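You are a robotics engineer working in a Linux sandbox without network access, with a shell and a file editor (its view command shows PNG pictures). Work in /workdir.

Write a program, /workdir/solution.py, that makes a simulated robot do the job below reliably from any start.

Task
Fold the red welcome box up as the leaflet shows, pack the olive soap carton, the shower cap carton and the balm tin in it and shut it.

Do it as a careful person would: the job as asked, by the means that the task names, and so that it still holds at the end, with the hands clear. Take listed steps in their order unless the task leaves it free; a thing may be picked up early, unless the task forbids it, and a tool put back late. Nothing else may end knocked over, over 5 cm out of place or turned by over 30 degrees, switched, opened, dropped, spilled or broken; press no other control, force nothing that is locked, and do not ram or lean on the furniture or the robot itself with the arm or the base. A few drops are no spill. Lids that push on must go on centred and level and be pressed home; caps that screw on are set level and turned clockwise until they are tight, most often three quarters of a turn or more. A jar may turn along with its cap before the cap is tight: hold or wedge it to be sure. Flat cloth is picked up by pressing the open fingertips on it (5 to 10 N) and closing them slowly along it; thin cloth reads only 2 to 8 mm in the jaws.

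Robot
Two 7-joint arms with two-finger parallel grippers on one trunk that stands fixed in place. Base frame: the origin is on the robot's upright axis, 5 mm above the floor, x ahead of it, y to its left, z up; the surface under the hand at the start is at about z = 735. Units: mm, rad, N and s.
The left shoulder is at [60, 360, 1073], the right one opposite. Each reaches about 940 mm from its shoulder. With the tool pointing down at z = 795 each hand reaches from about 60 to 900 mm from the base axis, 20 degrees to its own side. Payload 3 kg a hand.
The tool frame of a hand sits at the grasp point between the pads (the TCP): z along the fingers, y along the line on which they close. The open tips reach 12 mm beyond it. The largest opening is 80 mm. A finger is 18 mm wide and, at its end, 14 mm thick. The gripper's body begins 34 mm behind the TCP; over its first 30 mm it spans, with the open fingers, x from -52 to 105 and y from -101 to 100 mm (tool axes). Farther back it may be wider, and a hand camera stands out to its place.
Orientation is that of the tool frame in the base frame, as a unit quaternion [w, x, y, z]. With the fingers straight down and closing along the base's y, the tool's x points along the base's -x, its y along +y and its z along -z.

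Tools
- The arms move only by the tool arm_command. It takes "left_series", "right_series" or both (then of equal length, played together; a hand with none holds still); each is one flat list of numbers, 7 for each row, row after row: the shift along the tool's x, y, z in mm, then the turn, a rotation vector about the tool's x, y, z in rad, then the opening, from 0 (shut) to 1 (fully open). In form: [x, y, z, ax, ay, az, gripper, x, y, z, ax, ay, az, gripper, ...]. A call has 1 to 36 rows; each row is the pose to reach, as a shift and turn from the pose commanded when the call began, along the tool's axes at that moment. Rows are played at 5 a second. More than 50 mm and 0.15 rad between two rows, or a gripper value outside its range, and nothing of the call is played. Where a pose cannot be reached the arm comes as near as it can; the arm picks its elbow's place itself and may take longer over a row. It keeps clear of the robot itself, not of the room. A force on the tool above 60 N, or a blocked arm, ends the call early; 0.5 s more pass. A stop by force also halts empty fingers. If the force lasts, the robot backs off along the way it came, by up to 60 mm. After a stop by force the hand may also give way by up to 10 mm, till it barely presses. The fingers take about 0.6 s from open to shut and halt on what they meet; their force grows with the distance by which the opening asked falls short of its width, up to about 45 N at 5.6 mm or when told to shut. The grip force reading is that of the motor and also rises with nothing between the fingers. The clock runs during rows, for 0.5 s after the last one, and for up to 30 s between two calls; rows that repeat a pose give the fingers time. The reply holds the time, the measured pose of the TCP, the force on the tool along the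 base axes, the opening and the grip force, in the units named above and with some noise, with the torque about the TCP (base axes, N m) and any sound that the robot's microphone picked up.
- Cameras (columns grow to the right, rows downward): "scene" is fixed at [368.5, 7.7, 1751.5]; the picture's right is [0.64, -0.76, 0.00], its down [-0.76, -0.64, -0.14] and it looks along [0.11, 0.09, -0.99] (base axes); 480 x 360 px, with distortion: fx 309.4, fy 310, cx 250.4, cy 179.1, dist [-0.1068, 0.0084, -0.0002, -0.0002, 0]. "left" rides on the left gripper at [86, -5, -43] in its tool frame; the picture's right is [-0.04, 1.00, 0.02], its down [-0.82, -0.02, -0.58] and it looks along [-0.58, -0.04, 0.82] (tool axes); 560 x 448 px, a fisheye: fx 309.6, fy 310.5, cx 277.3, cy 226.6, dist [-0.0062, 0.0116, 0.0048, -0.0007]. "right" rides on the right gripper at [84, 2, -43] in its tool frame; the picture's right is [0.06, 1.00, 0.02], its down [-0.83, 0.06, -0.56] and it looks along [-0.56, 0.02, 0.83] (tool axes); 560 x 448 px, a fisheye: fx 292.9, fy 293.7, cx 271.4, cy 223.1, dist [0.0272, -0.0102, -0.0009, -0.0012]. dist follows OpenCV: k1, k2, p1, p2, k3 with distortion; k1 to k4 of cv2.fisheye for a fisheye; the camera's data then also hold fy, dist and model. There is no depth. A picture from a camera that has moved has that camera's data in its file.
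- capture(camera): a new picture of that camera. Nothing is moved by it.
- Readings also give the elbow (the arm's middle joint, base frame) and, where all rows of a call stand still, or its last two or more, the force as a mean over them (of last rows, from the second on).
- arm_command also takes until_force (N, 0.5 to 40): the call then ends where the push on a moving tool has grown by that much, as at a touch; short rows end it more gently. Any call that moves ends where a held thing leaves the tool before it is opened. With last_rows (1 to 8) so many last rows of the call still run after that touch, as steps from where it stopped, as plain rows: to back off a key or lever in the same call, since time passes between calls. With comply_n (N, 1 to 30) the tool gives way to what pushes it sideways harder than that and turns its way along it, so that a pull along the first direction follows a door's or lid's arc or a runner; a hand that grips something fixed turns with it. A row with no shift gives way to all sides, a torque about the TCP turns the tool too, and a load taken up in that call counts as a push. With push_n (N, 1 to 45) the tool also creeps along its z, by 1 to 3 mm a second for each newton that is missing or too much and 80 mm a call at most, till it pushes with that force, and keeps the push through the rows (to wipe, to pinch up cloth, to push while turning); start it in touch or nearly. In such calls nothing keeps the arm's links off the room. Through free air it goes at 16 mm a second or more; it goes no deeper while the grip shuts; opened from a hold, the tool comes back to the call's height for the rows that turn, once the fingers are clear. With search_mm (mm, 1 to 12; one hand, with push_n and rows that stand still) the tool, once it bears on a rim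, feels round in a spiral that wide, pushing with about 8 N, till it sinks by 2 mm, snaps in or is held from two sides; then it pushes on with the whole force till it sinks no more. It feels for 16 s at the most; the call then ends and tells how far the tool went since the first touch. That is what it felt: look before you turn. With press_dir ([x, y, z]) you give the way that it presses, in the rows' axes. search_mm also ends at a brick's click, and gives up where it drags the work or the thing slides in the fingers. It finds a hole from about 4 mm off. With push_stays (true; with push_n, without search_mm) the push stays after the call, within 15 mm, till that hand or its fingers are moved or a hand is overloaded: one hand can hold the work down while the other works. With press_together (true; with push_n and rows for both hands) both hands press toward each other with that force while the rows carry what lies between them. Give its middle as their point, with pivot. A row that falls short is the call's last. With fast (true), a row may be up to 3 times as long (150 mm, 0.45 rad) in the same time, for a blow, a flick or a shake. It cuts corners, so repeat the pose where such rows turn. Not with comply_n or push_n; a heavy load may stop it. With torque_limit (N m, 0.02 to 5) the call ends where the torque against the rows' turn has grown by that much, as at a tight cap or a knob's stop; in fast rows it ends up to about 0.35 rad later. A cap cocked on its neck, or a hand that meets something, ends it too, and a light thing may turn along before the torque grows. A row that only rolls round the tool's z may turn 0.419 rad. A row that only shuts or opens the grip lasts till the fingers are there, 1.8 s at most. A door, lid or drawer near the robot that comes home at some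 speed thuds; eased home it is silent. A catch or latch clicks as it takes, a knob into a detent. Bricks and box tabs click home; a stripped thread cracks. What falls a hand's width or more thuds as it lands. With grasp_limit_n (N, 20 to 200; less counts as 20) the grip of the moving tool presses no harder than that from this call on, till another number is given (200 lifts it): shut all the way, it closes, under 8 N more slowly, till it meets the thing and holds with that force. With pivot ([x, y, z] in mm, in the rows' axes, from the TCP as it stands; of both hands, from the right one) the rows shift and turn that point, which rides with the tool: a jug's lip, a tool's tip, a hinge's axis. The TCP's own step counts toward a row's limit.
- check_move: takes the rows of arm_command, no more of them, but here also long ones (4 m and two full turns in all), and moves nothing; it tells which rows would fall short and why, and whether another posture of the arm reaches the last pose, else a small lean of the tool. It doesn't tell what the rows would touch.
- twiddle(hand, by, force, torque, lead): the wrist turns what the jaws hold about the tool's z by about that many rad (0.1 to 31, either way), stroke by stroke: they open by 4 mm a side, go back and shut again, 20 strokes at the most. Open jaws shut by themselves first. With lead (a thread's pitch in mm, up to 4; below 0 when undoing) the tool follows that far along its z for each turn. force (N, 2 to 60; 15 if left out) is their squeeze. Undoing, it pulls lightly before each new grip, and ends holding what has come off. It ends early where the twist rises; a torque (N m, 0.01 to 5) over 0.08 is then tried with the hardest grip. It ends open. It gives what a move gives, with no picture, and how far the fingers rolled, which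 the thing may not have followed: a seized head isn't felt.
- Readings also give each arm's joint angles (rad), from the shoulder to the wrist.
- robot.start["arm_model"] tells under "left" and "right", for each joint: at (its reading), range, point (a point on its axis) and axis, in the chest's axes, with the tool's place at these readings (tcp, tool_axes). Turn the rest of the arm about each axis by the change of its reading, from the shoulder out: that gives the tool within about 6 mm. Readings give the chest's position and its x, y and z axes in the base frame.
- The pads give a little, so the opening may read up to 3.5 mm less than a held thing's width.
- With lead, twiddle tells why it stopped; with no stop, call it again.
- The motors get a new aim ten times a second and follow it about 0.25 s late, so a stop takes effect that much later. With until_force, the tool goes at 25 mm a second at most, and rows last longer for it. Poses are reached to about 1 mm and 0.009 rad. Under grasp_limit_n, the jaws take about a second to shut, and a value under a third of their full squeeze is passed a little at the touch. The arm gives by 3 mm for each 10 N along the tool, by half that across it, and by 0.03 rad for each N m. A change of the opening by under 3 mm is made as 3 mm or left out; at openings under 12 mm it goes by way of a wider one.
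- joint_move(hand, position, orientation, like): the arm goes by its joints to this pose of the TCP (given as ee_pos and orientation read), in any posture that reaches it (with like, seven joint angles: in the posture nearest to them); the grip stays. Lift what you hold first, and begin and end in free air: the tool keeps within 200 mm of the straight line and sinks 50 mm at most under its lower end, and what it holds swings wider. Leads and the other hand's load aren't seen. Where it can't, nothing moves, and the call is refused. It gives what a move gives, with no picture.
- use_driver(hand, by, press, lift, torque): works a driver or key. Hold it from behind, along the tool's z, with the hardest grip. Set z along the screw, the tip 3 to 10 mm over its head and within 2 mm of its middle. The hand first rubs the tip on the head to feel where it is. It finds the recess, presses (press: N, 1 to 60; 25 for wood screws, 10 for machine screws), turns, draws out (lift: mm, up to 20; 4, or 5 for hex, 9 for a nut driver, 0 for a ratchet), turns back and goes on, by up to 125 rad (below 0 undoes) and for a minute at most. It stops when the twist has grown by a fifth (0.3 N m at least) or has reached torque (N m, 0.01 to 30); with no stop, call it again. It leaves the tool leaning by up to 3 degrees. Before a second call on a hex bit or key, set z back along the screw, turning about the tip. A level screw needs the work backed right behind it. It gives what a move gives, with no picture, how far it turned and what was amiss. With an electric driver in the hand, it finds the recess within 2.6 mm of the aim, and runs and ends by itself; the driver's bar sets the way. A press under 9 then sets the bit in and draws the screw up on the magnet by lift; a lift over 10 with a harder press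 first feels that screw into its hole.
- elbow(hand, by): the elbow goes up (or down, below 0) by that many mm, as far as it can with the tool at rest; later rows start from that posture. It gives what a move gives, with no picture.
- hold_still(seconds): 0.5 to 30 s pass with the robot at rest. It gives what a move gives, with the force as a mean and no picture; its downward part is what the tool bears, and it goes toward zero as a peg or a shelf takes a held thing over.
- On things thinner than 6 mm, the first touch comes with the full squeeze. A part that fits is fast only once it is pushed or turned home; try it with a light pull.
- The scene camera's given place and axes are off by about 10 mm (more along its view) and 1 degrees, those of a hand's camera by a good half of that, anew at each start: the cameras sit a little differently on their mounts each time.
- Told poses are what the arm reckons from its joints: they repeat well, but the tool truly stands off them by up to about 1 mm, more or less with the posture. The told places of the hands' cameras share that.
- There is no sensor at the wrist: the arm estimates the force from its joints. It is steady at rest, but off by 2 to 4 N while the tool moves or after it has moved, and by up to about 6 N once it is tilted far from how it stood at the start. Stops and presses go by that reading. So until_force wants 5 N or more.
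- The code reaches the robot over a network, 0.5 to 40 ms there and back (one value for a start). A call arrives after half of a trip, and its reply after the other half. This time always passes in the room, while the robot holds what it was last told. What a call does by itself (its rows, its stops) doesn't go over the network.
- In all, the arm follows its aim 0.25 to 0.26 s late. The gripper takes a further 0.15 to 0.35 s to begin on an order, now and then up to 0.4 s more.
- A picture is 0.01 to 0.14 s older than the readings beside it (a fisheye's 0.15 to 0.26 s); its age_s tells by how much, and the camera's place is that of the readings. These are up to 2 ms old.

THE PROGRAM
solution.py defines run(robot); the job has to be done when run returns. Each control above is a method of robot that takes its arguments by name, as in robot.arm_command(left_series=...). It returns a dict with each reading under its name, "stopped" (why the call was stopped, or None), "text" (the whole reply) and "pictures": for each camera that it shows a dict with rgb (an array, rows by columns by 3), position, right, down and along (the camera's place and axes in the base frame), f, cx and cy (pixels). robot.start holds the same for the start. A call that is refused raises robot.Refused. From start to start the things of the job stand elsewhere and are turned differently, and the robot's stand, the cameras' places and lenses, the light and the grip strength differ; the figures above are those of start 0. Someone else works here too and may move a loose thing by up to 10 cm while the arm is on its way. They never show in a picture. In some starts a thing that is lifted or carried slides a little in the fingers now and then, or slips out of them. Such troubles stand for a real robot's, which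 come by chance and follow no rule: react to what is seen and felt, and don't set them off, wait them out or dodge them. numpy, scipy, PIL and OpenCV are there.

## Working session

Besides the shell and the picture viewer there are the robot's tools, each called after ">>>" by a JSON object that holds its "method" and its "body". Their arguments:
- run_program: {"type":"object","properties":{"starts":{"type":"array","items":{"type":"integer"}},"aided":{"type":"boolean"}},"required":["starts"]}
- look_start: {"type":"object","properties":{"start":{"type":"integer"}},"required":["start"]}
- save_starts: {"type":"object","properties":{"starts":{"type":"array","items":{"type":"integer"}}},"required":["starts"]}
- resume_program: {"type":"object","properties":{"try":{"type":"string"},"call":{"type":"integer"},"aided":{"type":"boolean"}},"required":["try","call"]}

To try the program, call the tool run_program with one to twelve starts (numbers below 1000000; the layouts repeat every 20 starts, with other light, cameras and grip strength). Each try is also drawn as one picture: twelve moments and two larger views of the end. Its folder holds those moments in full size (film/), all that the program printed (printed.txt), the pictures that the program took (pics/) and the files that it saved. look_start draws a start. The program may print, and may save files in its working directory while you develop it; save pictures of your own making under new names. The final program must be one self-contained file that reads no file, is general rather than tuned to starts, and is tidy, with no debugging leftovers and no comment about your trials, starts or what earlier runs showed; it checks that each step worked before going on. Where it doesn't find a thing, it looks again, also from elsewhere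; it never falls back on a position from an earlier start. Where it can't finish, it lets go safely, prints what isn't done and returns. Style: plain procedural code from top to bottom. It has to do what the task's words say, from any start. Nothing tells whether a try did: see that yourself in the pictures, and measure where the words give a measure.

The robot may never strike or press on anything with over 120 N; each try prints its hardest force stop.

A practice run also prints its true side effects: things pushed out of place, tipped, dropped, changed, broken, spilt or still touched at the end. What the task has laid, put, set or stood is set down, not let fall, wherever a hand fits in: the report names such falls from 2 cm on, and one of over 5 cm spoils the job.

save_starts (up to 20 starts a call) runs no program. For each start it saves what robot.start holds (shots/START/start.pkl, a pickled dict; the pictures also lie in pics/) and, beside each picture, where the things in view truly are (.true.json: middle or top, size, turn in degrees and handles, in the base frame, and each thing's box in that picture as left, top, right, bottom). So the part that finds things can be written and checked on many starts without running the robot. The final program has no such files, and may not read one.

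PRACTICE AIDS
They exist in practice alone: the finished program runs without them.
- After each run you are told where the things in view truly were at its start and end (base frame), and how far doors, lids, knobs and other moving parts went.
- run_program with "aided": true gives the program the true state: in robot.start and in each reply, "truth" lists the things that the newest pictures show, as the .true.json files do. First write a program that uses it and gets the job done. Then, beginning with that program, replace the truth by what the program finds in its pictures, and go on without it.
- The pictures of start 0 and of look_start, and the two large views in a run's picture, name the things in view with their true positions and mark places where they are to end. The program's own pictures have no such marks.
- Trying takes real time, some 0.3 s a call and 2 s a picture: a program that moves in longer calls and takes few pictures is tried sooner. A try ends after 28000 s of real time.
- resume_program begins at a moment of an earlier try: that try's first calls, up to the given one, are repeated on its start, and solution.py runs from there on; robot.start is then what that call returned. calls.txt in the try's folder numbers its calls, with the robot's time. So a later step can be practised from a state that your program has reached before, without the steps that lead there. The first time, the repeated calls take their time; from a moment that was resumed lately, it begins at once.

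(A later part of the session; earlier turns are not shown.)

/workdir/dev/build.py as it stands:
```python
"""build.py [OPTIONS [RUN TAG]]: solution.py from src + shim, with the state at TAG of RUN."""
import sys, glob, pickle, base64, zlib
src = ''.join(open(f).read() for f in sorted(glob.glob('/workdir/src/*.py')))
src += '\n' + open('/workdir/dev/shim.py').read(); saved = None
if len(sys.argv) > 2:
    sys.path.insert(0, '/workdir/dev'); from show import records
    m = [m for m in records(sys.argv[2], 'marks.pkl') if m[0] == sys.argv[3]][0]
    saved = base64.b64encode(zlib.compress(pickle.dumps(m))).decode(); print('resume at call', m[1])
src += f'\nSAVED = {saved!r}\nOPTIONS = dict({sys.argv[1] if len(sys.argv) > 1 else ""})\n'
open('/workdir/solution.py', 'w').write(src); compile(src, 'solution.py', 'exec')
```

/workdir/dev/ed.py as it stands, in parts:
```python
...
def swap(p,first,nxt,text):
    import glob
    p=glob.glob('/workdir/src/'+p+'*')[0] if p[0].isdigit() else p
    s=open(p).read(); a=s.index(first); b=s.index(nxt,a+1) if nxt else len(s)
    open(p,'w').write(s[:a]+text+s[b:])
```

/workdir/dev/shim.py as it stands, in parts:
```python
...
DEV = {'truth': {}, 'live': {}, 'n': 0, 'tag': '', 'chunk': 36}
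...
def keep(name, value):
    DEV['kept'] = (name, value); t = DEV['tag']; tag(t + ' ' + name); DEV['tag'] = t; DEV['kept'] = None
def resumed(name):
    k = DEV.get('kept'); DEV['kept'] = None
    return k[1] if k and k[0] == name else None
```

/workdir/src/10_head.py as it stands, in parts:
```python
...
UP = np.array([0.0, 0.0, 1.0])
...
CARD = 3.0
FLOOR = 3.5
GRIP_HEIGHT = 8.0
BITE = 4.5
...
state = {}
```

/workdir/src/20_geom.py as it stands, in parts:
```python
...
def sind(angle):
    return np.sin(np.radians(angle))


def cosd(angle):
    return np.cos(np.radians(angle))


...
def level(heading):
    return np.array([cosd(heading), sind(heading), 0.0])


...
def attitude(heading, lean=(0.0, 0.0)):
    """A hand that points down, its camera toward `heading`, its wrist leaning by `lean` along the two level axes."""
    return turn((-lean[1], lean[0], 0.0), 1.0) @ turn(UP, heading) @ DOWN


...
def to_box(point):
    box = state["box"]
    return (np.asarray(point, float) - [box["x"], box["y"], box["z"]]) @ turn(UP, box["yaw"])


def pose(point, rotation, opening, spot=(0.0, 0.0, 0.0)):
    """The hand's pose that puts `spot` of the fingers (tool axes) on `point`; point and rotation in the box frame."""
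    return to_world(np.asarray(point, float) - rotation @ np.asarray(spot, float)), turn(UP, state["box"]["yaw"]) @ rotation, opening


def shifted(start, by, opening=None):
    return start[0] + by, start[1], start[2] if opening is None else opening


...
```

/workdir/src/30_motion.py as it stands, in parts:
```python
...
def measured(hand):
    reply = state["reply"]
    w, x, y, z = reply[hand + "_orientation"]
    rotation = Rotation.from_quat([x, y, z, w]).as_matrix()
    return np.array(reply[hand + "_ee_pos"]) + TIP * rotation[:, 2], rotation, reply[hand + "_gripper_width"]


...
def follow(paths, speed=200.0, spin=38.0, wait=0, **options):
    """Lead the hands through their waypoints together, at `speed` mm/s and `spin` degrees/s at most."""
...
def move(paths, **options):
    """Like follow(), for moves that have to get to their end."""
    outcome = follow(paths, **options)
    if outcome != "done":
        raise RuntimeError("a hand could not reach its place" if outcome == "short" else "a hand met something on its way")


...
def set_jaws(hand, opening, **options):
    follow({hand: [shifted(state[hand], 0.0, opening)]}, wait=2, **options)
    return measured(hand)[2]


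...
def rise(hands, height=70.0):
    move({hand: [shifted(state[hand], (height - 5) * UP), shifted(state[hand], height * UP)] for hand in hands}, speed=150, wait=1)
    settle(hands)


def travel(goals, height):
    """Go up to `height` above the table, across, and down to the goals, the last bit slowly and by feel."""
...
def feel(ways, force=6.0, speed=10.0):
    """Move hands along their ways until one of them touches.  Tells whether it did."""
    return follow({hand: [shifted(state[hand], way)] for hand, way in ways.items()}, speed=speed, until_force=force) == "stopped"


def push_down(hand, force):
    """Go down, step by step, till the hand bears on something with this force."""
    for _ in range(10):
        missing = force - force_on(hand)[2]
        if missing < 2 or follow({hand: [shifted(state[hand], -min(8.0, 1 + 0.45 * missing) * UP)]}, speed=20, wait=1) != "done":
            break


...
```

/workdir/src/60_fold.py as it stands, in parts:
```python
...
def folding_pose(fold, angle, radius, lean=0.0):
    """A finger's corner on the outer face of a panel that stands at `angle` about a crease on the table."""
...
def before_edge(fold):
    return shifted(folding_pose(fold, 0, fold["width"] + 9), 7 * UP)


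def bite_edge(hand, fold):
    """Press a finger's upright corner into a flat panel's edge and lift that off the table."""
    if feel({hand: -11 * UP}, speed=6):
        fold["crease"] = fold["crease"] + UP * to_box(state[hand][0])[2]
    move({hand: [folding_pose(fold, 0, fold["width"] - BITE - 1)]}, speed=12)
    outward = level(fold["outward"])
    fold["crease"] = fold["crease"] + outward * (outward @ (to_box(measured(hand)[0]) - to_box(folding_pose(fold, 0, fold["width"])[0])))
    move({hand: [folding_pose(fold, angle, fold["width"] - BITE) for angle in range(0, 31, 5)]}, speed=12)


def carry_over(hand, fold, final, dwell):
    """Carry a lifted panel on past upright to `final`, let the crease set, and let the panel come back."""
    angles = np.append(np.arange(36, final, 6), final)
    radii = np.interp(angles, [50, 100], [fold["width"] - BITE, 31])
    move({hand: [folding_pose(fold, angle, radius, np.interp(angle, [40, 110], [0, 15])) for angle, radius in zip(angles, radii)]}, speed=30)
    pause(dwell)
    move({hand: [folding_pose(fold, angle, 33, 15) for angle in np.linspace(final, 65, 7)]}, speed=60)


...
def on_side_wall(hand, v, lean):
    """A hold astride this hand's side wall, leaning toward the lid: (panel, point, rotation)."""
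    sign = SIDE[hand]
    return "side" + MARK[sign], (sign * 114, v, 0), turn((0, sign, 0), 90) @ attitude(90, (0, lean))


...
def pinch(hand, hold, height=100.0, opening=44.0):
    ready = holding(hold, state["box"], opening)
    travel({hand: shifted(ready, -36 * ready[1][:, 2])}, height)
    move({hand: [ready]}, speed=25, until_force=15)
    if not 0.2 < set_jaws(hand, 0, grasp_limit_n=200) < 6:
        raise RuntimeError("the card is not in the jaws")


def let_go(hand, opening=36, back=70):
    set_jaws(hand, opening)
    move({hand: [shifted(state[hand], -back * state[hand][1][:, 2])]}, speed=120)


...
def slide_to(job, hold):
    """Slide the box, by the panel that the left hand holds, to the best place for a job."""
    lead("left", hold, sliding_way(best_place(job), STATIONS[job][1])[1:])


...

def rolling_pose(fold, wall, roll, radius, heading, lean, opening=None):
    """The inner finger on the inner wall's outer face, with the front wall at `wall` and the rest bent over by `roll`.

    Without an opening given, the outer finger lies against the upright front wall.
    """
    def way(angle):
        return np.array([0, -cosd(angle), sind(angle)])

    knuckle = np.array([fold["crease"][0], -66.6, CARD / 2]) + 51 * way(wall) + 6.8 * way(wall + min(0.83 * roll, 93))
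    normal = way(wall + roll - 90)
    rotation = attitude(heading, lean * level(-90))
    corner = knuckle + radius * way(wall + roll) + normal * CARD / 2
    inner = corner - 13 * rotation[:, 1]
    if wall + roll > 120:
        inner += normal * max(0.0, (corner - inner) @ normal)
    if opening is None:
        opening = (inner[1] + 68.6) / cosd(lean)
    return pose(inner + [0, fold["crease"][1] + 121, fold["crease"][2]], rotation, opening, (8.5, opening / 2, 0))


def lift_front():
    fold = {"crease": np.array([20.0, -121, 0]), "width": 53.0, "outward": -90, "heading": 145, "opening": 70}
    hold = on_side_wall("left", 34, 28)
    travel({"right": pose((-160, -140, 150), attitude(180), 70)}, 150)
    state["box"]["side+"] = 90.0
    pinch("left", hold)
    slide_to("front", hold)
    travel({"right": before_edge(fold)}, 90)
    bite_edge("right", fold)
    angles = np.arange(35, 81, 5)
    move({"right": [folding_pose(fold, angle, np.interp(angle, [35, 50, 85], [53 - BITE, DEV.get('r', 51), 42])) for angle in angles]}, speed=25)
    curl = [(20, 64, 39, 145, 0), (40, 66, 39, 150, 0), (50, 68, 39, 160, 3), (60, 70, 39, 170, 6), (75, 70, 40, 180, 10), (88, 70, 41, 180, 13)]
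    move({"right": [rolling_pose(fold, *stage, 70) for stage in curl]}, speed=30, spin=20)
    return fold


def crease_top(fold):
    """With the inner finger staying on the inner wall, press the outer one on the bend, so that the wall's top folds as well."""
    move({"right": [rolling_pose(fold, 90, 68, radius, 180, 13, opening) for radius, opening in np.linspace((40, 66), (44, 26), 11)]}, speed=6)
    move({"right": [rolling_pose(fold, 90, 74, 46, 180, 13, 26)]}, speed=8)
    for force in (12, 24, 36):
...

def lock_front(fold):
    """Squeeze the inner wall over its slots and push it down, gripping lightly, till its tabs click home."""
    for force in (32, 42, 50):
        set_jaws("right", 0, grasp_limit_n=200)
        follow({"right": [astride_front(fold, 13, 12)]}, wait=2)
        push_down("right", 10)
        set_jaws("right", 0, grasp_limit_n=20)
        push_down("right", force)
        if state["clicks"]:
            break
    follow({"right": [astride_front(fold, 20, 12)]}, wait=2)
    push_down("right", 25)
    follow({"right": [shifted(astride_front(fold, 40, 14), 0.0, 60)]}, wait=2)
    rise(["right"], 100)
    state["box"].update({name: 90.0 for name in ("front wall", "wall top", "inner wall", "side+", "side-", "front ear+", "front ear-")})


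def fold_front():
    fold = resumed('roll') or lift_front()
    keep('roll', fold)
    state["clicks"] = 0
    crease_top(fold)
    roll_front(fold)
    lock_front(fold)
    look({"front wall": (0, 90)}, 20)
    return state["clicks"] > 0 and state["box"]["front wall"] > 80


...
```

```bash
cd /workdir && cp -r src tmp/src_before_fwfirst && cat > tmp/e.py <<'EOF'
import sys; sys.path.insert(0,'dev'); from ed import *
swap('60', 'def rolling_pose', 'def lock_front', '''def rolling_pose(fold, wall, roll, radius, heading, lean, opening=None):
    """The inner finger on the inner wall's outer face, with the front wall at `wall` and the rest bent over by `roll`.

    Without an opening given, the outer finger lies against the upright front wall.
    """
    def way(angle):
        return np.array([0, -cosd(angle), sind(angle)])

    knuckle = UP * CARD / 2 + 51 * way(wall) + 6.8 * way(wall + min(0.83 * roll, 93))
    normal = way(wall + roll - 90)
    rotation = attitude(heading, lean * level(-90))
    corner = knuckle + radius * way(wall + roll) + normal * CARD / 2
    inner = corner - 13 * rotation[:, 1]
    if wall + roll > 120:
        inner += normal * max(0.0, (corner - inner) @ normal)
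    if opening is None:
        opening = (inner[1] + 2) / cosd(lean)
    return pose(fold["crease"] + inner, rotation, opening, (8.5, opening / 2, 0))


def raise_front(fold):
    """Stand the front wall up against the ears and bend its top over, pushing close above it, so that its lower crease gives."""
    travel({"right": before_edge(fold)}, 90)
    bite_edge("right", fold)
    move({"right": [folding_pose(fold, angle, fold["width"] - BITE) for angle in range(35, 61, 5)]}, speed=30)
    stages = [(66, 0, 44, 152, 6), (72, 0, 43, 162, 13), (78, 0, 40, 172, 19), (80, 0, 30, 180, 22), (80, 0, 13, 180, 22), (90, 0, 13, 180, 22)]
    move({"right": [rolling_pose(fold, *stage, 70) for stage in stages]}, speed=30, spin=20)
    move({"right": [rolling_pose(fold, 90, roll, np.interp(roll, [50, 90], [13, 36]), 180, 22, 70) for roll in range(10, 91, 10)]}, speed=12)


def astride_front(fold, opening, height):
    return pose(fold["crease"] + [8.5, opening / 2 - 2, height], attitude(180), opening)


def roll_front(fold):
    """Roll the inner wall down over the ears, and take it and the front wall deep into the jaws."""
    move({"right": [rolling_pose(fold, 90, 100, 44, 180, 22, opening) for opening in np.linspace(62, 43, 6)]}, speed=8, spin=12)
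    let_go("left", 30, 130)
    move({"right": [rolling_pose(fold, 90, roll, radius, 180, lean) for roll, radius, lean in np.linspace((100, 44, 22), (150, 37, 0), 11)]}, speed=10, spin=10)
    move({"right": [astride_front(fold, *stage) for stage in ((32, 24), (38, 20), (40, 12))]}, speed=10, wait=2)
    move({"right": [astride_front(fold, opening, 12) for opening in range(36, 11, -4)]}, speed=5)


''')
sub('60', '''    fold = resumed('roll') or lift_front()
    keep('roll', fold)
    state["clicks"] = 0
    crease_top(fold)
''', '''    fold = {"crease": np.array([20.0, -66.6, 0]), "width": 107.4, "outward": -90, "heading": 145, "opening": 70}
    hold = on_side_wall("left", 34, 28)
    travel({"right": pose((-160, -140, 150), attitude(180), 70)}, 150)
    state["box"]["side+"] = 90.0
    pinch("left", hold)
    slide_to("front", hold)
    state["clicks"] = 0
    raise_front(fold)
''')
EOF
python3 tmp/e.py && python3 dev/build.py "until='fold_front',chunk=6" 040_start23 fold_front
```

```text
resume at call 103
```

>>> {"method": "resume_program", "body": {"try": "040_start23", "call": 103, "aided": true}}

```text
start 23: the program ran to its end; ended at 317 s after 72 calls; force stops 0; side effects: none; picture: runs/043_start23/film.png
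truly, at the start (base frame, mm): red welcome box middle [461.0, 357.0, 734.0], turned 8.0 degrees; olive soap carton middle [429.0, -38.0, 748.0], turned 5.0 degrees; red welcome box inside top [461.0, 359.0, 736.0], turned 8.0 degrees; shower cap carton middle [400.0, -103.0, 746.0], turned 88.0 degrees; balm tin middle [392.0, -197.0, 746.0], turned -33.0 degrees; fire extinguisher middle [663.0, -349.0, 899.0], turned -178.0 degrees; red welcome box right side middle [572.0, 372.0, 734.0], turned to -0.0 degrees (shut 90.0, open 0.0); red welcome box right front ear middle [585.0, 281.0, 734.0], turned to -0.0 degrees (shut 90.0, open 0.0); box leaflet middle [743.0, 155.0, 866.0], turned -97.0 degrees; red welcome box right back ear middle [560.0, 463.0, 734.0], turned to 0.0 degrees (shut 90.0, open 0.0); red welcome box front wall middle [474.0, 266.0, 734.0], turned to -0.0 degrees (shut 90.0, open 0.0); red welcome box wall top middle [478.0, 237.0, 734.0], turned to -0.0 degrees (shut 90.0, open 0.0); red welcome box inner wall middle [481.0, 209.0, 734.0], turned to -0.0 degrees (shut 90.0, open 0.0); red welcome box back wall middle [449.0, 449.0, 734.0], turned to -0.0 degrees (shut 90.0, open 0.0); red welcome box right lid wing middle [537.0, 551.0, 734.0], turned to 0.0 degrees (shut 90.0, open 0.0); toiletries tray middle [412.0, -105.0, 739.0], turned 163.0 degrees
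truly, at the end (base frame, mm): red welcome box middle [406.0, 260.0, 734.0], turned -10.0 degrees; olive soap carton middle [429.0, -38.0, 748.0], turned 5.0 degrees; red welcome box inside top [406.0, 261.0, 736.0], turned -10.0 degrees; shower cap carton middle [400.0, -103.0, 746.0], turned 88.0 degrees; balm tin middle [392.0, -197.0, 746.0], turned -33.0 degrees; red welcome box wall top middle [395.0, 197.0, 786.0], turned to 88.7 degrees (shut 90.0, open 0.0); red welcome box right back ear middle [474.0, 314.0, 760.0], turned to 86.9 degrees (shut 90.0, open 0.0); red welcome box left side middle [320.0, 274.0, 760.0], turned to 89.2 degrees (shut 90.0, open 0.0); red welcome box right lid wing middle [536.0, 422.0, 735.0], turned to 0.6 degrees (shut 90.0, open 0.0); red welcome box front wall middle [395.0, 194.0, 760.0], turned to 89.4 degrees (shut 90.0, open 0.0); red welcome box inner wall middle [396.0, 201.0, 760.0], turned to 90.5 degrees (shut 90.0, open 0.0); red welcome box back wall middle [422.0, 351.0, 734.0], turned to 0.0 degrees (shut 90.0, open 0.0); red welcome box lid middle [436.0, 436.0, 734.0], turned to 0.0 degrees (shut 90.0, open 0.0); red welcome box right side middle [492.0, 245.0, 760.0], turned to 89.2 degrees (shut 90.0, open 0.0); red welcome box left back ear middle [359.0, 334.0, 760.0], turned to 86.3 degrees (shut 90.0, open 0.0); red welcome box lid flap middle [450.0, 518.0, 734.0], turned to 0.0 degrees (shut 90.0, open 0.0)
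truly, parts that move: red welcome box right side turns from 90 (shut) to 0 (open) degrees: -0 at the start, -0 to 90.1 on the way, 89.2 at the end; red welcome box right front ear turns from 90 (shut) to 0 (open) degrees: -0 at the start, -0 to 116.9 on the way, 89.6 at the end; red welcome box right back ear turns from 90 (shut) to 0 (open) degrees: 0 at the start, 0 to 87.2 on the way, 86.9 at the end; red welcome box front wall turns from 90 (shut) to 0 (open) degrees: -0 at the start, -0 to 91.5 on the way, 89.4 at the end; red welcome box wall top turns from 90 (shut) to 0 (open) degrees: -0 at the start, -0 to 97.6 on the way, 88.7 at the end; red welcome box inner wall turns from 90 (shut) to 0 (open) degrees: -0 at the start, -0 to 106.8 on the way, 90.5 at the end; red welcome box back wall turns from 90 (shut) to 0 (open) degrees: -0 at the start, -0.6 to 0.9 on the way, 0 at the end; red welcome box right lid wing turns from 90 (shut) to 0 (open) degrees: 0 at the start, 0 to 0.6 on the way, 0.6 at the end
```

```bash
cd /workdir && G=1 python3 dev/show.py 043 | sed 's/R.cam~[A-Z+-]*:-\?[0-9] \?//g; s/R.body~\(FE.\|FW\|WT\):[0-9] \?//g' | cut -c1-170 | tail -62
```

```text
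112 t227 L(65.8,-20.6,29.4)F(0,-1,1) box(-27,-5,-32,0)
113 t229 L(44.3,-47.1,29.4)F(1,1,1) box(-40,-7,-48,0)
114 t231 L(17.0,-71.5,29.4)F(2,0,1) box(-53,-9,-64,0)
115 t232 R(46.8,-180.6,128.4)F(1,-1,0) box(0,-3,0,0)
116 t234 R(15.7,-211.7,103.1)F(1,0,1)
117 t236 R(-0.0,-227.2,27.1)F(1,-1,0)
118 t237 R(-0.5,-227.4,7.4)F(0,-1,1)
119 t239 R(-0.3,-226.9,0.8)F(1,0,1) STOP 
120 t241 R(-0.7,-215.5,1.0)F(-1,-11,4)w68.3 box(1,1,0,0)
121 t243 l(87.9,38.1,29.8)F(3,7,0) R(-1.3,-214.0,10.1)F(-1,-9,-1) box(1,2,0,0) FW4 WT2 IW2
122 t244 l(87.8,38.0,29.8)F(3,7,0) R(-1.2,-211.3,24.4)F(-1,-8,1)w68.7 FW7 WT7 IW6
123 t246 l(87.7,37.8,29.9)F(3,7,0) R(-0.9,-206.9,37.7)F(-1,-9,0) FW11 WT11 IW10
124 t248 l(87.6,37.5,29.6)F(2,6,0) R(-0.5,-200.5,50.3)F(-2,-7,0) box(1,1,0,0) FW15 WT15 IW14
125 t249 l(87.6,37.2,29.7)F(2,6,0) R(-0.3,-199.7,51.9)F(-1,-6,0) FW16
126 t250 R(-0.2,-183.1,74.4)F(0,-5,2) box(1,0,0,0) FW30 WT18
127 t252 R(-0.8,-161.3,91.5)F(0,-2,2) box(1,-1,0,0) FE+87 FW46 WT19 IW12
128 t254 R(11.3,-145.2,88.4)F(-1,-3,0)w69.7 box(0,-2,0,0) FE+88 FW63 WT15 IW8
129 t255 R(26.1,-126.9,75.2)F(-2,-2,0) FW75 WT13 IW6
130 t257 R(28.5,-113.6,54.4)F(0,-3,2) box(0,-1,0,0) FE+90 FE-89 FW88 WT10 IW4
131 t258 R(28.2,-110.2,55.0)F(-1,-3,-1) FE-91 FW90
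132 t260 R(28.1,-101.7,53.4)F(-2,-8,2)w68.7 box(0,1,0,0) FE+107 FE-95 WT20 IW8
133 t261 l(87.5,37.9,29.7)F(1,6,1) R(28.1,-92.1,50.4)F(-1,-10,2)w68.3 box(0,3,-1,0) FE+114 FE-97 FW91 WT42 IW10
134 t263 l(87.2,37.8,29.4)F(2,7,2) R(28.3,-79.7,50.5)F(-2,-10,4)w68.7 box(-1,4,-1,0) FE+117 FE-99 WT49 IW16
135 t265 l(87.1,37.8,29.4)F(1,7,2) R(29.0,-69.4,47.7)F(-1,-10,8) S-83 FE-101 WT60 IW18 [L.block~R.body:30]
136 t265 l(87.1,37.8,29.4)F(1,7,2) R(29.4,-67.1,47.4)F(-1,-9,7) FE+115 WT61 [L.block~R.body:28]
137 t267 R(29.2,-58.0,44.2)F(1,-7,8)w61.5 box(-1,2,-1,0) S-86 FE+106 WT68 IW23 [L.block~R.body:22]
138 t269 R(28.6,-50.6,41.6)F(1,-2,4)w54.4 box(-1,0,-1,0) S-87 FE+96 WT74 [L.block~R.body:20]
139 t271 R(28.5,-46.4,41.6)F(1,-6,3)w44.5 box(-1,1,-1,0) FE+90 FE-98 WT78 IW21 [L.block~R.body:20]
140 t272 R(28.5,-46.0,41.6)F(1,-6,2) [L.block~R.body:20]
141 t273 L(86.7,34.1,29.7)F(1,0,-1)w29.9 box(-2,4,0,0) S+89 FE-96 FW89 WT79 [L.body~R.body:17]
142 t275 L(85.5,95.1,144.2)F(2,-1,-2)
143 t277 R(28.5,-45.9,37.9)F(-1,0,4)w40.5 box(-1,4,0,0) S-90 FE-92 FW88 WT91
144 t279 R(28.6,-48.1,34.2)F(1,1,7)w35.0 S+90 FE-90 WT97 IW27
145 t280 R(28.6,-51.0,31.6)F(0,0,6)w28.6 box(-2,4,0,0) IW40
146 t282 R(28.6,-52.5,29.6)F(0,1,7)w26.2 box(-2,3,0,0) IW48
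147 t284 R(28.1,-47.0,21.1)F(0,0,4)w37.7 IW44
148 t285 R(28.0,-45.6,13.8)F(0,0,4)w40.8 box(-1,3,0,0) IW46 [R.body~IW:7 ]
149 t287 R(27.9,-51.7,12.3)F(0,0,1)w27.9 box(-2,3,0,0) IW59 [R.body~IW:5 ]
150 t289 R(27.9,-56.9,14.2)F(0,2,4)w21.1 box(-2,1,0,1) S+89 WT87 IW77 [R.body~IW:5 ]
151 t291 R(28.0,-58.6,14.6)F(-1,1,3)w19.0 box(-2,0,0,1) S-89 WT82 IW84 [R.body~IW:4 ]
152 t292 R(28.1,-58.8,14.6)F(-1,1,3) box(-2,-1,0,1) [R.body~IW:4 ]
153 t293 R(28.1,-58.8,13.9)F(-1,-1,4) box(-1,0,0,1) WT81 IW86 [R.body~IW:4 ]
154 t294 R(28.1,-58.7,12.7)F(-1,-2,9) box(-1,0,0,0) FW89 WT79 IW88 [R.body~IW:4 ]
155 t295 R(28.0,-58.7,12.7)F(-1,-2,8)w18.0 box(-2,0,0,0) FE+91 FE-91 WT76 IW91 []
156 t296 R(28.0,-58.6,12.7)F(-4,-9,26) FW90 IW92 []
157 t297 R(28.1,-58.5,12.4)F(-5,-12,33) WT76 [R.body~IW:4 ]
158 t298 R(28.1,-58.4,12.2)F(-5,-12,33) [R.body~IW:3 ]
159 t299 R(27.8,-59.3,12.5)F(0,-1,2)w16.7 FW90 IW95 [R.body~IW:3 ]
160 t300 R(27.9,-58.8,12.2)F(-1,-3,9)w16.0 box(-2,1,0,0) WT73 IW97 []
161 t302 R(28.0,-59.0,12.0)F(1,-3,9)w12.2 box(-1,3,0,0) FW90 WT69 IW107 [R.body~IW:3 ]
162 t304 R(28.3,-58.0,9.2)F(-1,-5,20)w9.5 box(-1,5,0,0) FE+90 FE-90 WT82 IW99 [R.body~WT:-0 R.body~IW:1 ] | heard: click, click
163 t305 R(28.4,-57.9,9.0)F(-6,-12,36) WT83 IW97 [R.body~WT:-0 R.body~IW:1 ]
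164 t306 R(29.2,-57.7,8.6)F(-4,-14,43) WT87 IW94 [R.body~WT:-0 R.body~IW:1 ]
165 t307 R(28.2,-56.2,12.5)F(0,0,0)w20.4 box(-1,6,0,0) FW89 WT88 IW91 [R.body~IW:5 ]
166 t308 R(28.4,-54.6,8.4)F(-2,-1,7) [R.body~WT:-0 R.body~IW:1 ]
167 t309 R(28.5,-53.9,8.3)F(-5,-6,23) FE+91 FE-91 FW91 [R.body~WT:-0 ]
168 t310 R(28.6,-53.7,8.3)F(-6,-8,27) [R.body~WT:-0 ]
169 t311 R(28.4,-46.0,14.4)F(0,0,0)w60.5 box(-1,8,0,0) FE+90 FE-90 FW89 [R.body~IW:7 ]
170 t312 R(28.2,-45.7,114.3)F(2,1,0) [L.block~R.body:29]
171 t315 L(85.8,128.6,169.2)F(1,-1,1)w79.6 R(-61.1,-73.1,170.0)F(2,-1,0)w79.9
172 t316 L(85.7,143.7,169.7)F(1,-1,0) R(-105.9,-86.9,170.2)F(1,0,0)
173 t317
```

```bash
cd /workdir && cat > tmp/e.py <<'EOF'
import sys; sys.path.insert(0,'dev'); from ed import *
swap('60', 'def bite_edge', 'def carry_over', '''def bite_edge(hand, fold, lifted):
    """Press a finger's upright corner into a flat panel's edge and lift that off the table, to the angle `lifted`."""
    outward = level(fold["outward"])
    if not feel({hand: -12 * UP}, speed=6) or to_box(measured(hand)[0])[2] > 4:
        raise RuntimeError("the table was not felt before the card's edge")
    fold["crease"] = fold["crease"] + UP * to_box(state[hand][0])[2]
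    move({hand: [folding_pose(fold, 0, fold["width"] - BITE - 1)]}, speed=12)
    fold["crease"] = fold["crease"] + outward * (outward @ (to_box(measured(hand)[0]) - to_box(folding_pose(fold, 0, fold["width"])[0])))
    move({hand: [folding_pose(fold, angle, fold["width"] - BITE) for angle in np.linspace(0, lifted, 7)]}, speed=12)


''')
sub('60', 'bite_edge(hand, fold)\n', 'bite_edge(hand, fold, 30)\n', '''    bite_edge("right", fold)
    move({"right": [folding_pose(fold, angle, fold["width"] - BITE) for angle in range(35, 61, 5)]}, speed=30)
''', '''    bite_edge("right", fold, 12)
    move({"right": [folding_pose(fold, angle, fold["width"] - np.interp(angle, [12, 45], [BITE, 2])) for angle in range(15, 61, 5)]}, speed=25)
''', '''    move({"right": [astride_front(fold, opening, 12) for opening in range(36, 11, -4)]}, speed=5)
''', '', '''    for force in (32, 42, 50):
''', '''    keep('lock', fold)
    move({"right": [astride_front(fold, opening, 12) for opening in range(36, 11, -4)]}, speed=5)
    exec(DEV.get('exp', ''))
    for force in (32, 42, 50):
''', '''def fold_front():
''', '''def fold_front():
    fold = resumed('lock')
    if fold: return lock_front(fold) or True
''')
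EOF
python3 tmp/e.py && python3 dev/build.py "until='fold_front',chunk=9,exp='set_jaws(\"right\",0,grasp_limit_n=20)\nfor _ in range(5): pause(2)'" 040_start23 fold_front
```

```text
resume at call 103
```

>>> {"method": "resume_program", "body": {"try": "040_start23", "call": 103, "aided": true}}

```text
start 23: the program ran to its end; ended at 325 s after 67 calls; force stops 0; side effects: none; picture: runs/044_start23/film.png
truly, at the start (base frame, mm): red welcome box middle [461.0, 357.0, 734.0], turned 8.0 degrees; olive soap carton middle [429.0, -38.0, 748.0], turned 5.0 degrees; red welcome box inside top [461.0, 359.0, 736.0], turned 8.0 degrees; shower cap carton middle [400.0, -103.0, 746.0], turned 88.0 degrees; balm tin middle [392.0, -197.0, 746.0], turned -33.0 degrees; fire extinguisher middle [663.0, -349.0, 899.0], turned -178.0 degrees; red welcome box right side middle [572.0, 372.0, 734.0], turned to -0.0 degrees (shut 90.0, open 0.0); red welcome box right front ear middle [585.0, 281.0, 734.0], turned to -0.0 degrees (shut 90.0, open 0.0); box leaflet middle [743.0, 155.0, 866.0], turned -97.0 degrees; red welcome box right back ear middle [560.0, 463.0, 734.0], turned to 0.0 degrees (shut 90.0, open 0.0); red welcome box front wall middle [474.0, 266.0, 734.0], turned to -0.0 degrees (shut 90.0, open 0.0); red welcome box wall top middle [478.0, 237.0, 734.0], turned to -0.0 degrees (shut 90.0, open 0.0); red welcome box inner wall middle [481.0, 209.0, 734.0], turned to -0.0 degrees (shut 90.0, open 0.0); red welcome box back wall middle [449.0, 449.0, 734.0], turned to -0.0 degrees (shut 90.0, open 0.0); red welcome box right lid wing middle [537.0, 551.0, 734.0], turned to 0.0 degrees (shut 90.0, open 0.0); toiletries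 tray middle [412.0, -105.0, 739.0], turned 163.0 degrees
truly, at the end (base frame, mm): red welcome box middle [407.0, 263.0, 734.0], turned -10.0 degrees; olive soap carton middle [429.0, -38.0, 748.0], turned 5.0 degrees; red welcome box inside top [408.0, 265.0, 736.0], turned -10.0 degrees; shower cap carton middle [400.0, -103.0, 746.0], turned 88.0 degrees; balm tin middle [392.0, -197.0, 746.0], turned -33.0 degrees; red welcome box wall top middle [397.0, 200.0, 786.0], turned to 88.6 degrees (shut 90.0, open 0.0); red welcome box right back ear middle [476.0, 317.0, 760.0], turned to 86.9 degrees (shut 90.0, open 0.0); red welcome box left side middle [322.0, 278.0, 760.0], turned to 89.2 degrees (shut 90.0, open 0.0); red welcome box right lid wing middle [538.0, 426.0, 735.0], turned to 0.6 degrees (shut 90.0, open 0.0); red welcome box front wall middle [396.0, 197.0, 760.0], turned to 89.4 degrees (shut 90.0, open 0.0); red welcome box inner wall middle [397.0, 204.0, 760.0], turned to 90.6 degrees (shut 90.0, open 0.0); red welcome box right side middle [493.0, 248.0, 760.0], turned to 89.2 degrees (shut 90.0, open 0.0); red welcome box back wall middle [423.0, 354.0, 734.0], turned to -0.0 degrees (shut 90.0, open 0.0); red welcome box lid middle [438.0, 440.0, 734.0], turned to -0.0 degrees (shut 90.0, open 0.0); red welcome box left back ear middle [361.0, 337.0, 760.0], turned to 86.4 degrees (shut 90.0, open 0.0); red welcome box lid flap middle [452.0, 521.0, 734.0], turned to 0.1 degrees (shut 90.0, open 0.0)
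truly, parts that move: red welcome box right side turns from 90 (shut) to 0 (open) degrees: -0 at the start, -0 to 90.3 on the way, 89.2 at the end; red welcome box right front ear turns from 90 (shut) to 0 (open) degrees: -0 at the start, -0 to 116.9 on the way, 89.6 at the end; red welcome box right back ear turns from 90 (shut) to 0 (open) degrees: 0 at the start, 0 to 87.2 on the way, 86.9 at the end; red welcome box front wall turns from 90 (shut) to 0 (open) degrees: -0 at the start, -0 to 91.5 on the way, 89.4 at the end; red welcome box wall top turns from 90 (shut) to 0 (open) degrees: -0 at the start, -0 to 97.4 on the way, 88.6 at the end; red welcome box inner wall turns from 90 (shut) to 0 (open) degrees: -0 at the start, -0 to 108.8 on the way, 90.6 at the end; red welcome box back wall turns from 90 (shut) to 0 (open) degrees: -0 at the start, -0.7 to 0.8 on the way, -0 at the end; red welcome box right lid wing turns from 90 (shut) to 0 (open) degrees: 0 at the start, 0 to 0.6 on the way, 0.6 at the end
```

```bash
cd /workdir && python3 dev/show.py 044 | cut -c1-150 | tail -52
```

```text
117 t240 l(87.5,38.1,29.8)F(2,6,0) R(-0.5,-215.5,1.1)F(-1,-10,3)w68.3 box(1,2,0,0)
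118 t242 l(87.7,38.7,29.9)F(1,9,2) R(-0.9,-212.9,13.4)F(-2,-9,-1) box(1,3,0,0) FW4 WT3 IW3
119 t243 l(87.7,38.7,29.9)F(1,9,2) R(-1.1,-211.6,20.4)F(-2,-9,-1) FW6 WT6 IW5
120 t245 l(87.4,36.9,29.5)F(1,6,2) R(-0.8,-198.1,56.7)F(0,-7,1)w69.0 box(1,1,0,0) FW20 WT14 IW13
121 t248 R(-0.8,-170.6,87.9)F(-1,-4,1) box(0,0,0,0) FW44 WT13
122 t249 R(-0.8,-162.3,93.4)F(0,-3,1) box(1,-1,0,0) FE+87 FW51 WT11 IW10
123 t251 R(18.5,-135.6,83.8)F(-1,-1,2)w69.7 box(0,-1,0,0) FE+88 FW73 WT8 IW7
124 t253 R(28.2,-114.0,54.3)F(0,-2,2) box(-1,-1,0,0) FE+90 FE-89 FW89 WT4 IW4
125 t254 R(28.0,-110.2,54.9)F(0,-4,1)w69.4 box(-1,0,0,0) FE-91 FW90 WT6
126 t256 l(87.4,38.0,29.1)F(1,7,-1) R(28.1,-98.0,51.7)F(-2,-10,3) box(0,2,-1,0) FE+111 FE-96 WT26 IW10
127 t258 l(87.3,38.9,29.1)F(2,9,1) R(28.5,-80.5,50.3)F(-3,-10,2) box(-1,5,-2,0) FE+117 FE-99 FW92 WT47 IW16
128 t260 l(87.1,38.5,29.2)F(2,9,3) R(29.1,-66.9,47.5)F(1,-9,8) S-83 FE-101 WT60 IW21
129 t263 l(86.8,36.7,29.0)F(2,7,2) R(29.2,-53.1,42.7)F(-1,-7,8)w61.9 box(-1,3,-1,0) S-85 FE+108 WT63 IW30
130 t265 R(29.0,-46.3,42.1)F(0,-5,2)w44.9 box(-1,1,-1,0) S+89 S-87 FE+90 FE-98 FW90 WT72 IW28
131 t266 R(29.0,-45.9,42.2)F(0,-7,2)
132 t267 L(86.9,34.7,29.4)F(2,-1,0)w29.9 box(-2,4,0,0) FE-97
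133 t269 L(86.0,95.4,144.2)F(0,-1,-1) S+88 FW89 WT73
134 t271 R(28.1,-46.6,35.5)F(-1,-1,4)w38.4 S-89 FE-91 FW88 WT91
135 t274 R(27.7,-51.3,30.7)F(0,-2,6)w29.2 box(-3,3,0,0) S+90 WT97 IW41
136 t275 R(27.8,-52.6,28.9)F(2,0,6)w26.5 FE-90 IW48
137 t278 R(27.6,-45.7,15.9)F(1,2,3)w41.1 IW45
138 t279 R(27.5,-45.0,13.5)F(1,1,4) IW46
139 t281 R(28.0,-54.0,13.2)F(0,0,2)w24.1 box(-2,2,0,0) WT95 IW65
140 t282 R(28.0,-57.8,14.6)F(1,1,3)w20.4 box(-3,0,0,1) S+89 WT86 IW79
141 t284 R(28.2,-57.9,14.6)F(0,1,4) box(-2,0,0,1)
142 t286 WT84 IW82
143 t289 WT82 IW84
144 t291 FW89 IW85
145 t294 WT80 IW86
146 t296 IW87
147 t297 R(28.2,-59.1,14.4)F(1,-1,4)w16.3 WT74 IW95
148 t300 R(27.9,-59.2,13.0)F(0,0,0)w12.6 box(-2,3,0,0) S-88 WT70 IW106
149 t301 R(28.0,-58.6,10.5)F(0,-1,7)
150 t302 R(28.3,-58.0,10.2)F(-1,-4,13)
151 t303 R(28.5,-58.4,10.2)F(0,-4,14)w10.9 box(-1,4,0,0) IW108
152 t304 R(28.5,-58.4,10.2)F(-3,-10,28)w10.5 box(-1,5,0,0)
153 t305 R(28.6,-58.3,10.2)F(-4,-13,34) IW109
154 t306 R(28.6,-58.2,10.2)F(-4,-13,34)
155 t307 R(28.0,-59.0,12.9)F(1,0,0)w13.3
156 t308 R(28.5,-58.4,10.4)F(0,0,6)
157 t309 R(28.7,-58.0,10.3)F(-1,-3,12)
158 t312 R(28.9,-57.5,10.1)F(1,0,12)w9.2 box(-1,6,0,0) WT73 IW107
159 t313 R(28.9,-57.4,9.4)F(-2,-8,28)w9.5 WT80 IW100 | heard: click, click
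160 t314 R(29.0,-57.3,9.1)F(-5,-14,42) WT82 IW98
161 t315 R(27.7,-55.8,13.0)F(0,0,-1)w20.4 WT83 IW96
162 t316 R(27.9,-54.5,8.9)F(-1,-1,7) FE-91 FW90
163 t318 R(28.2,-53.7,8.4)F(-3,-5,23) WT88 IW91
164 t318 R(28.3,-53.5,8.3)F(-4,-7,26) S-89
165 t320 R(28.0,-46.0,14.8)F(1,0,0)w60.5 box(-1,11,0,0) FE-90 FW89
166 t321 R(27.8,-45.7,114.5)F(1,0,-1)
167 t324 L(85.5,142.7,170.9)F(2,-1,0)w79.9 R(-106.8,-85.9,170.3)F(1,0,1)w79.9
168 t325
```

```bash
cd /workdir && python3 dev/build.py "until='fold_front',chunk=9,exp='follow({\"right\":[astride_front(fold,12,25)]},speed=10)\nfor _ in range(2): pause(2)\nfor o in (0,24,0,24,0,24,0): set_jaws(\"right\",o)\nraise SystemExit'" 044_start23 'fold_front lock'
```

```text
resume at call 138
```

>>> {"method": "resume_program", "body": {"try": "044_start23", "call": 138, "aided": true}}

```text
start 23: the program ran to its end; ended at 300 s after 12 calls; force stops 0; side effects: welcome box front is still touched; welcome box inner is still touched; picture: runs/045_start23/film.png
truly, at the start (base frame, mm): red welcome box middle [461.0, 357.0, 734.0], turned 8.0 degrees; olive soap carton middle [429.0, -38.0, 748.0], turned 5.0 degrees; red welcome box inside top [461.0, 359.0, 736.0], turned 8.0 degrees; shower cap carton middle [400.0, -103.0, 746.0], turned 88.0 degrees; balm tin middle [392.0, -197.0, 746.0], turned -33.0 degrees; fire extinguisher middle [663.0, -349.0, 899.0], turned -178.0 degrees; red welcome box right side middle [572.0, 372.0, 734.0], turned to -0.0 degrees (shut 90.0, open 0.0); red welcome box right front ear middle [585.0, 281.0, 734.0], turned to -0.0 degrees (shut 90.0, open 0.0); box leaflet middle [743.0, 155.0, 866.0], turned -97.0 degrees; red welcome box right back ear middle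 [560.0, 463.0, 734.0], turned to 0.0 degrees (shut 90.0, open 0.0); red welcome box front wall middle [474.0, 266.0, 734.0], turned to -0.0 degrees (shut 90.0, open 0.0); red welcome box wall top middle [478.0, 237.0, 734.0], turned to -0.0 degrees (shut 90.0, open 0.0); red welcome box inner wall middle [481.0, 209.0, 734.0], turned to -0.0 degrees (shut 90.0, open 0.0); red welcome box back wall middle [449.0, 449.0, 734.0], turned to -0.0 degrees (shut 90.0, open 0.0); red welcome box right lid wing middle [537.0, 551.0, 734.0], turned to 0.0 degrees (shut 90.0, open 0.0); toiletries tray middle [412.0, -105.0, 739.0], turned 163.0 degrees
truly, at the end (base frame, mm): red welcome box middle [404.0, 257.0, 735.0], turned -10.0 degrees; olive soap carton middle [429.0, -38.0, 748.0], turned 5.0 degrees; red welcome box inside top [405.0, 258.0, 736.0], turned -10.0 degrees; shower cap carton middle [400.0, -103.0, 746.0], turned 88.0 degrees; balm tin middle [392.0, -197.0, 746.0], turned -33.0 degrees; red welcome box right front ear middle [451.0, 184.0, 761.0], turned to 89.6 degrees (shut 90.0, open 0.0); red welcome box inner wall middle [394.0, 197.0, 762.0], turned to 108.4 degrees (shut 90.0, open 0.0); red welcome box front wall middle [393.0, 191.0, 760.0], turned to 89.9 degrees (shut 90.0, open 0.0); red welcome box wall top middle [394.0, 194.0, 787.0], turned to 71.8 degrees (shut 90.0, open 0.0); red welcome box right side middle [490.0, 242.0, 761.0], turned to 88.4 degrees (shut 90.0, open 0.0); red welcome box left front ear middle [337.0, 204.0, 761.0], turned to 89.6 degrees (shut 90.0, open 0.0); red welcome box right back ear middle [473.0, 310.0, 761.0], turned to 86.8 degrees (shut 90.0, open 0.0); red welcome box left side middle [318.0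, 271.0, 760.0], turned to 88.4 degrees (shut 90.0, open 0.0); red welcome box left back ear middle [358.0, 331.0, 761.0], turned to 86.3 degrees (shut 90.0, open 0.0); red welcome box back wall middle [420.0, 348.0, 735.0], turned to -0.4 degrees (shut 90.0, open 0.0); red welcome box right lid wing middle [535.0, 419.0, 735.0], turned to 0.6 degrees (shut 90.0, open 0.0)
truly, parts that move: red welcome box right side turns from 90 (shut) to 0 (open) degrees: -0 at the start, -0 to 90.3 on the way, 88.4 at the end; red welcome box right front ear turns from 90 (shut) to 0 (open) degrees: -0 at the start, -0 to 116.9 on the way, 89.6 at the end; red welcome box right back ear turns from 90 (shut) to 0 (open) degrees: 0 at the start, 0 to 87.2 on the way, 86.8 at the end; red welcome box front wall turns from 90 (shut) to 0 (open) degrees: -0 at the start, -0 to 91.5 on the way, 89.9 at the end; red welcome box wall top turns from 90 (shut) to 0 (open) degrees: -0 at the start, -0 to 97.4 on the way, 71.8 at the end; red welcome box inner wall turns from 90 (shut) to 0 (open) degrees: -0 at the start, -0 to 108.6 on the way, 108.4 at the end; red welcome box back wall turns from 90 (shut) to 0 (open) degrees: -0 at the start, -0.7 to 2.6 on the way, -0.4 at the end; red welcome box right lid wing turns from 90 (shut) to 0 (open) degrees: 0 at the start, 0 to 0.6 on the way, 0.6 at the end
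```

```bash
cd /workdir && python3 dev/show.py 045 | cut -c1-150 | tail -52
```

```text
== fold_front
139 t281 R(28.0,-53.9,13.4)F(1,0,2)w24.1 box(-2,2,0,0) S+90 S-90 FE+90 FE-90 BE+87 BE-86 FW89 WT95 IW65
140 t282 R(28.1,-58.2,14.5)F(0,2,4)w20.4 box(-3,-1,0,1) S+89 WT86 IW78
141 t284 R(28.3,-59.3,25.8)F(0,-1,-1)w15.6 box(-2,-1,0,5) S-88 WT75 IW96 BW2
142 t287
143 t289
144 t291 R(28.3,-59.0,25.7)F(0,-1,-1)w12.6 box(-3,0,0,5) WT71 IW104 BW3
145 t293 R(28.3,-59.0,25.8)F(0,-1,0)w24.5 box(-3,1,0,0) BW0
146 t294 R(28.2,-59.1,25.6)F(0,0,0)w9.2 box(-2,4,0,0) FW90 WT72 IW108
147 t296 R(28.2,-59.1,25.6)F(0,0,0)w24.1 WT70
148 t298 R(28.2,-59.1,25.5)F(-1,0,0)w9.2 WT72
149 t299 R(28.2,-59.1,25.6)F(0,0,0)w24.1 WT70
150 t300 R(28.1,-59.0,25.5)F(-1,0,0)w9.2 WT72
```

```bash
cd /workdir && python3 dev/build.py "until='fold_front',chunk=9,exp='for o in (0,26,0,24,0,24,0,24,9.8): set_jaws(\"right\",o)\nfor f in (10,15,20,25,30,40): push_down(\"right\",f)\nraise SystemExit'" 044_start23 'fold_front lock'
```

```text
resume at call 138
```

>>> {"method": "resume_program", "body": {"try": "044_start23", "call": 138, "aided": true}}

```text
start 23: the program ran to its end; ended at 303 s after 17 calls; force stops 0; side effects: welcome box front is still touched; welcome box inner is still touched; welcome box roll is still touched; picture: runs/046_start23/film.png
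truly, at the start (base frame, mm): red welcome box middle [461.0, 357.0, 734.0], turned 8.0 degrees; olive soap carton middle [429.0, -38.0, 748.0], turned 5.0 degrees; red welcome box inside top [461.0, 359.0, 736.0], turned 8.0 degrees; shower cap carton middle [400.0, -103.0, 746.0], turned 88.0 degrees; balm tin middle [392.0, -197.0, 746.0], turned -33.0 degrees; fire extinguisher middle [663.0, -349.0, 899.0], turned -178.0 degrees; red welcome box right side middle [572.0, 372.0, 734.0], turned to -0.0 degrees (shut 90.0, open 0.0); red welcome box right front ear middle [585.0, 281.0, 734.0], turned to -0.0 degrees (shut 90.0, open 0.0); box leaflet middle [743.0, 155.0, 866.0], turned -97.0 degrees; red welcome box right back ear middle [560.0, 463.0, 734.0], turned to 0.0 degrees (shut 90.0, open 0.0); red welcome box front wall middle [474.0, 266.0, 734.0], turned to -0.0 degrees (shut 90.0, open 0.0); red welcome box wall top middle [478.0, 237.0, 734.0], turned to -0.0 degrees (shut 90.0, open 0.0); red welcome box inner wall middle [481.0, 209.0, 734.0], turned to -0.0 degrees (shut 90.0, open 0.0); red welcome box back wall middle [449.0, 449.0, 734.0], turned to -0.0 degrees (shut 90.0, open 0.0); red welcome box right lid wing middle [537.0, 551.0, 734.0], turned to 0.0 degrees (shut 90.0, open 0.0); toiletries tray middle [412.0, -105.0, 739.0], turned 163.0 degrees
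truly, at the end (base frame, mm): red welcome box middle [404.0, 255.0, 734.0], turned -10.0 degrees; olive soap carton middle [429.0, -38.0, 748.0], turned 5.0 degrees; red welcome box inside top [404.0, 257.0, 736.0], turned -10.0 degrees; balm tin middle [392.0, -197.0, 746.0], turned -33.0 degrees; red welcome box right front ear middle [451.0, 183.0, 761.0], turned to 89.8 degrees (shut 90.0, open 0.0); red welcome box front wall middle [393.0, 189.0, 760.0], turned to 89.5 degrees (shut 90.0, open 0.0); red welcome box inner wall middle [394.0, 198.0, 763.0], turned to 104.5 degrees (shut 90.0, open 0.0); red welcome box wall top middle [393.0, 192.0, 787.0], turned to 70.4 degrees (shut 90.0, open 0.0); red welcome box right side middle [490.0, 241.0, 760.0], turned to 88.2 degrees (shut 90.0, open 0.0); red welcome box left front ear middle [336.0, 202.0, 761.0], turned to 89.8 degrees (shut 90.0, open 0.0); red welcome box right back ear middle [473.0, 309.0, 761.0], turned to 86.6 degrees (shut 90.0, open 0.0); red welcome box left side middle [318.0, 270.0, 760.0], turned to 88.2 degrees (shut 90.0, open 0.0); red welcome box left back ear middle [357.0, 329.0, 761.0], turned to 86.2 degrees (shut 90.0, open 0.0); red welcome box back wall middle [419.0, 346.0, 734.0], turned to -0.0 degrees (shut 90.0, open 0.0); red welcome box right lid wing middle [534.0, 418.0, 735.0], turned to 0.6 degrees (shut 90.0, open 0.0); red welcome box lid middle [434.0, 432.0, 734.0], turned to 0.0 degrees (shut 90.0, open 0.0)
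truly, parts that move: red welcome box right side turns from 90 (shut) to 0 (open) degrees: -0 at the start, -0 to 90 on the way, 88.2 at the end; red welcome box right front ear turns from 90 (shut) to 0 (open) degrees: -0 at the start, -0 to 90.8 on the way, 89.8 at the end; red welcome box right back ear turns from 90 (shut) to 0 (open) degrees: 0 at the start, 0 to 87.1 on the way, 86.6 at the end; red welcome box front wall turns from 90 (shut) to 0 (open) degrees: -0 at the start, -0 to 90.4 on the way, 89.5 at the end; red welcome box wall top turns from 90 (shut) to 0 (open) degrees: -0 at the start, -0 to 96.7 on the way, 70.4 at the end; red welcome box inner wall turns from 90 (shut) to 0 (open) degrees: -0 at the start, -0 to 110.1 on the way, 104.5 at the end; red welcome box back wall turns from 90 (shut) to 0 (open) degrees: -0 at the start, -0.1 to 0.8 on the way, -0 at the end; red welcome box right lid wing turns from 90 (shut) to 0 (open) degrees: 0 at the start, 0 to 0.6 on the way, 0.6 at the end
```

```bash
cd /workdir && python3 dev/show.py 046 | cut -c1-150 | tail -52
```

```text
== fold_front
139 t281 R(27.8,-54.0,13.5)F(0,0,2)w24.1 box(-2,2,0,0) S+90 S-90 FE+90 BE+87 BE-86 FW89 WT95 IW65
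140 t282 R(28.0,-57.9,14.8)F(1,1,3)w20.4 box(-3,0,0,1) WT86 IW79
141 t284 R(28.2,-58.0,14.8)F(0,1,4) box(-2,0,0,1) S+89 S-89
142 t285 R(28.3,-59.4,13.2)F(1,0,2)w26.5 box(-2,-4,0,0) IW73
143 t288 R(27.9,-59.2,13.9)F(1,-2,3)w11.9 box(-3,2,0,0) FE+91 FW90 WT69 IW106
144 t289 R(27.9,-59.0,12.8)F(1,-1,1)w24.1 box(-3,4,0,0) IW109
145 t290 R(27.9,-59.0,12.7)F(0,-1,0)w9.2 box(-2,4,0,0) FE+90 WT72
146 t292 R(27.9,-59.0,12.7)F(1,-1,1)w24.1 box(-3,3,0,0) WT70
147 t293 R(27.8,-59.2,12.7)F(0,0,1)w9.2 box(-3,4,0,0) IW110
148 t295 R(27.9,-58.9,13.0)F(0,0,1)w24.5 box(-3,-2,0,0) FW88 WT72 IW90
149 t297 R(28.0,-59.1,13.4)F(0,-1,2)w12.9 box(-3,2,1,0) FW90 WT70 IW104
150 t298 R(28.2,-58.8,12.7)F(0,-2,8) box(-3,3,1,0)
151 t299 R(28.2,-58.8,12.4)F(-2,-5,16)
152 t300 R(28.3,-58.9,10.5)F(-2,-6,20)
153 t301 R(28.3,-58.8,10.5)F(-4,-9,26)
154 t302 R(28.4,-58.7,10.4)F(-5,-12,32)
155 t303 R(28.8,-58.5,10.3)F(-7,-15,41) box(-2,3,0,0)
```

```bash
cd /workdir && cat > tmp/e.py <<'EOF'
import sys; sys.path.insert(0,'dev'); from ed import *
swap('60', 'def lock_front', '    fold = {"crease": np.array([20.0', '''def squeeze_front(tries):
    """Squeeze the inner wall against the ears, with a new grip each time that it sticks on the floor.  Tells whether it is there."""
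    for _ in range(tries - 1):
        width = set_jaws("right", 0, grasp_limit_n=200)
        if width < DOUBLE_WALL:
            return True
        set_jaws("right", width + 7)
    return set_jaws("right", 0) < DOUBLE_WALL


def lock_front(fold):
    """Bring the inner wall over its slots and push it down with the palm, gripping lightly, till both tabs click home."""
    state["clicks"] = 0
    for force in (35, 42, 50, 50, 50):
        if squeeze_front(5):
            follow({"right": [astride_front(fold, 14, 12)]}, wait=2)
            push_down("right", 9)
            squeeze_front(3)
            set_jaws("right", 0, grasp_limit_n=20)
            push_down("right", force)
        follow({"right": [astride_front(fold, 20, 12)]}, wait=2)
        if state["clicks"] > 1:
            push_down("right", 25)
            break
    follow({"right": [shifted(astride_front(fold, 40, 14), 0.0, 60)]}, wait=2)
    rise(["right"], 100)
    state["box"].update({name: 90.0 for name in ("front wall", "wall top", "inner wall", "side+", "side-", "front ear+", "front ear-")})


def fold_front():
''')
sub('60', '''    state["clicks"] = 0
    raise_front''', '    raise_front', '''(40, 12))]}, speed=10, wait=2)
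''', '''(40, 12))]}, speed=10, wait=2)
    move({"right": [astride_front(fold, opening, 12) for opening in range(36, 11, -4)]}, speed=5)
''')
sub('10', 'FLOOR = 3.5\n', 'DOUBLE_WALL = 10.2\nFLOOR = 3.5\n')
EOF
python3 tmp/e.py && python3 dev/build.py "tolerate=2"
```

```text
(no output)
```

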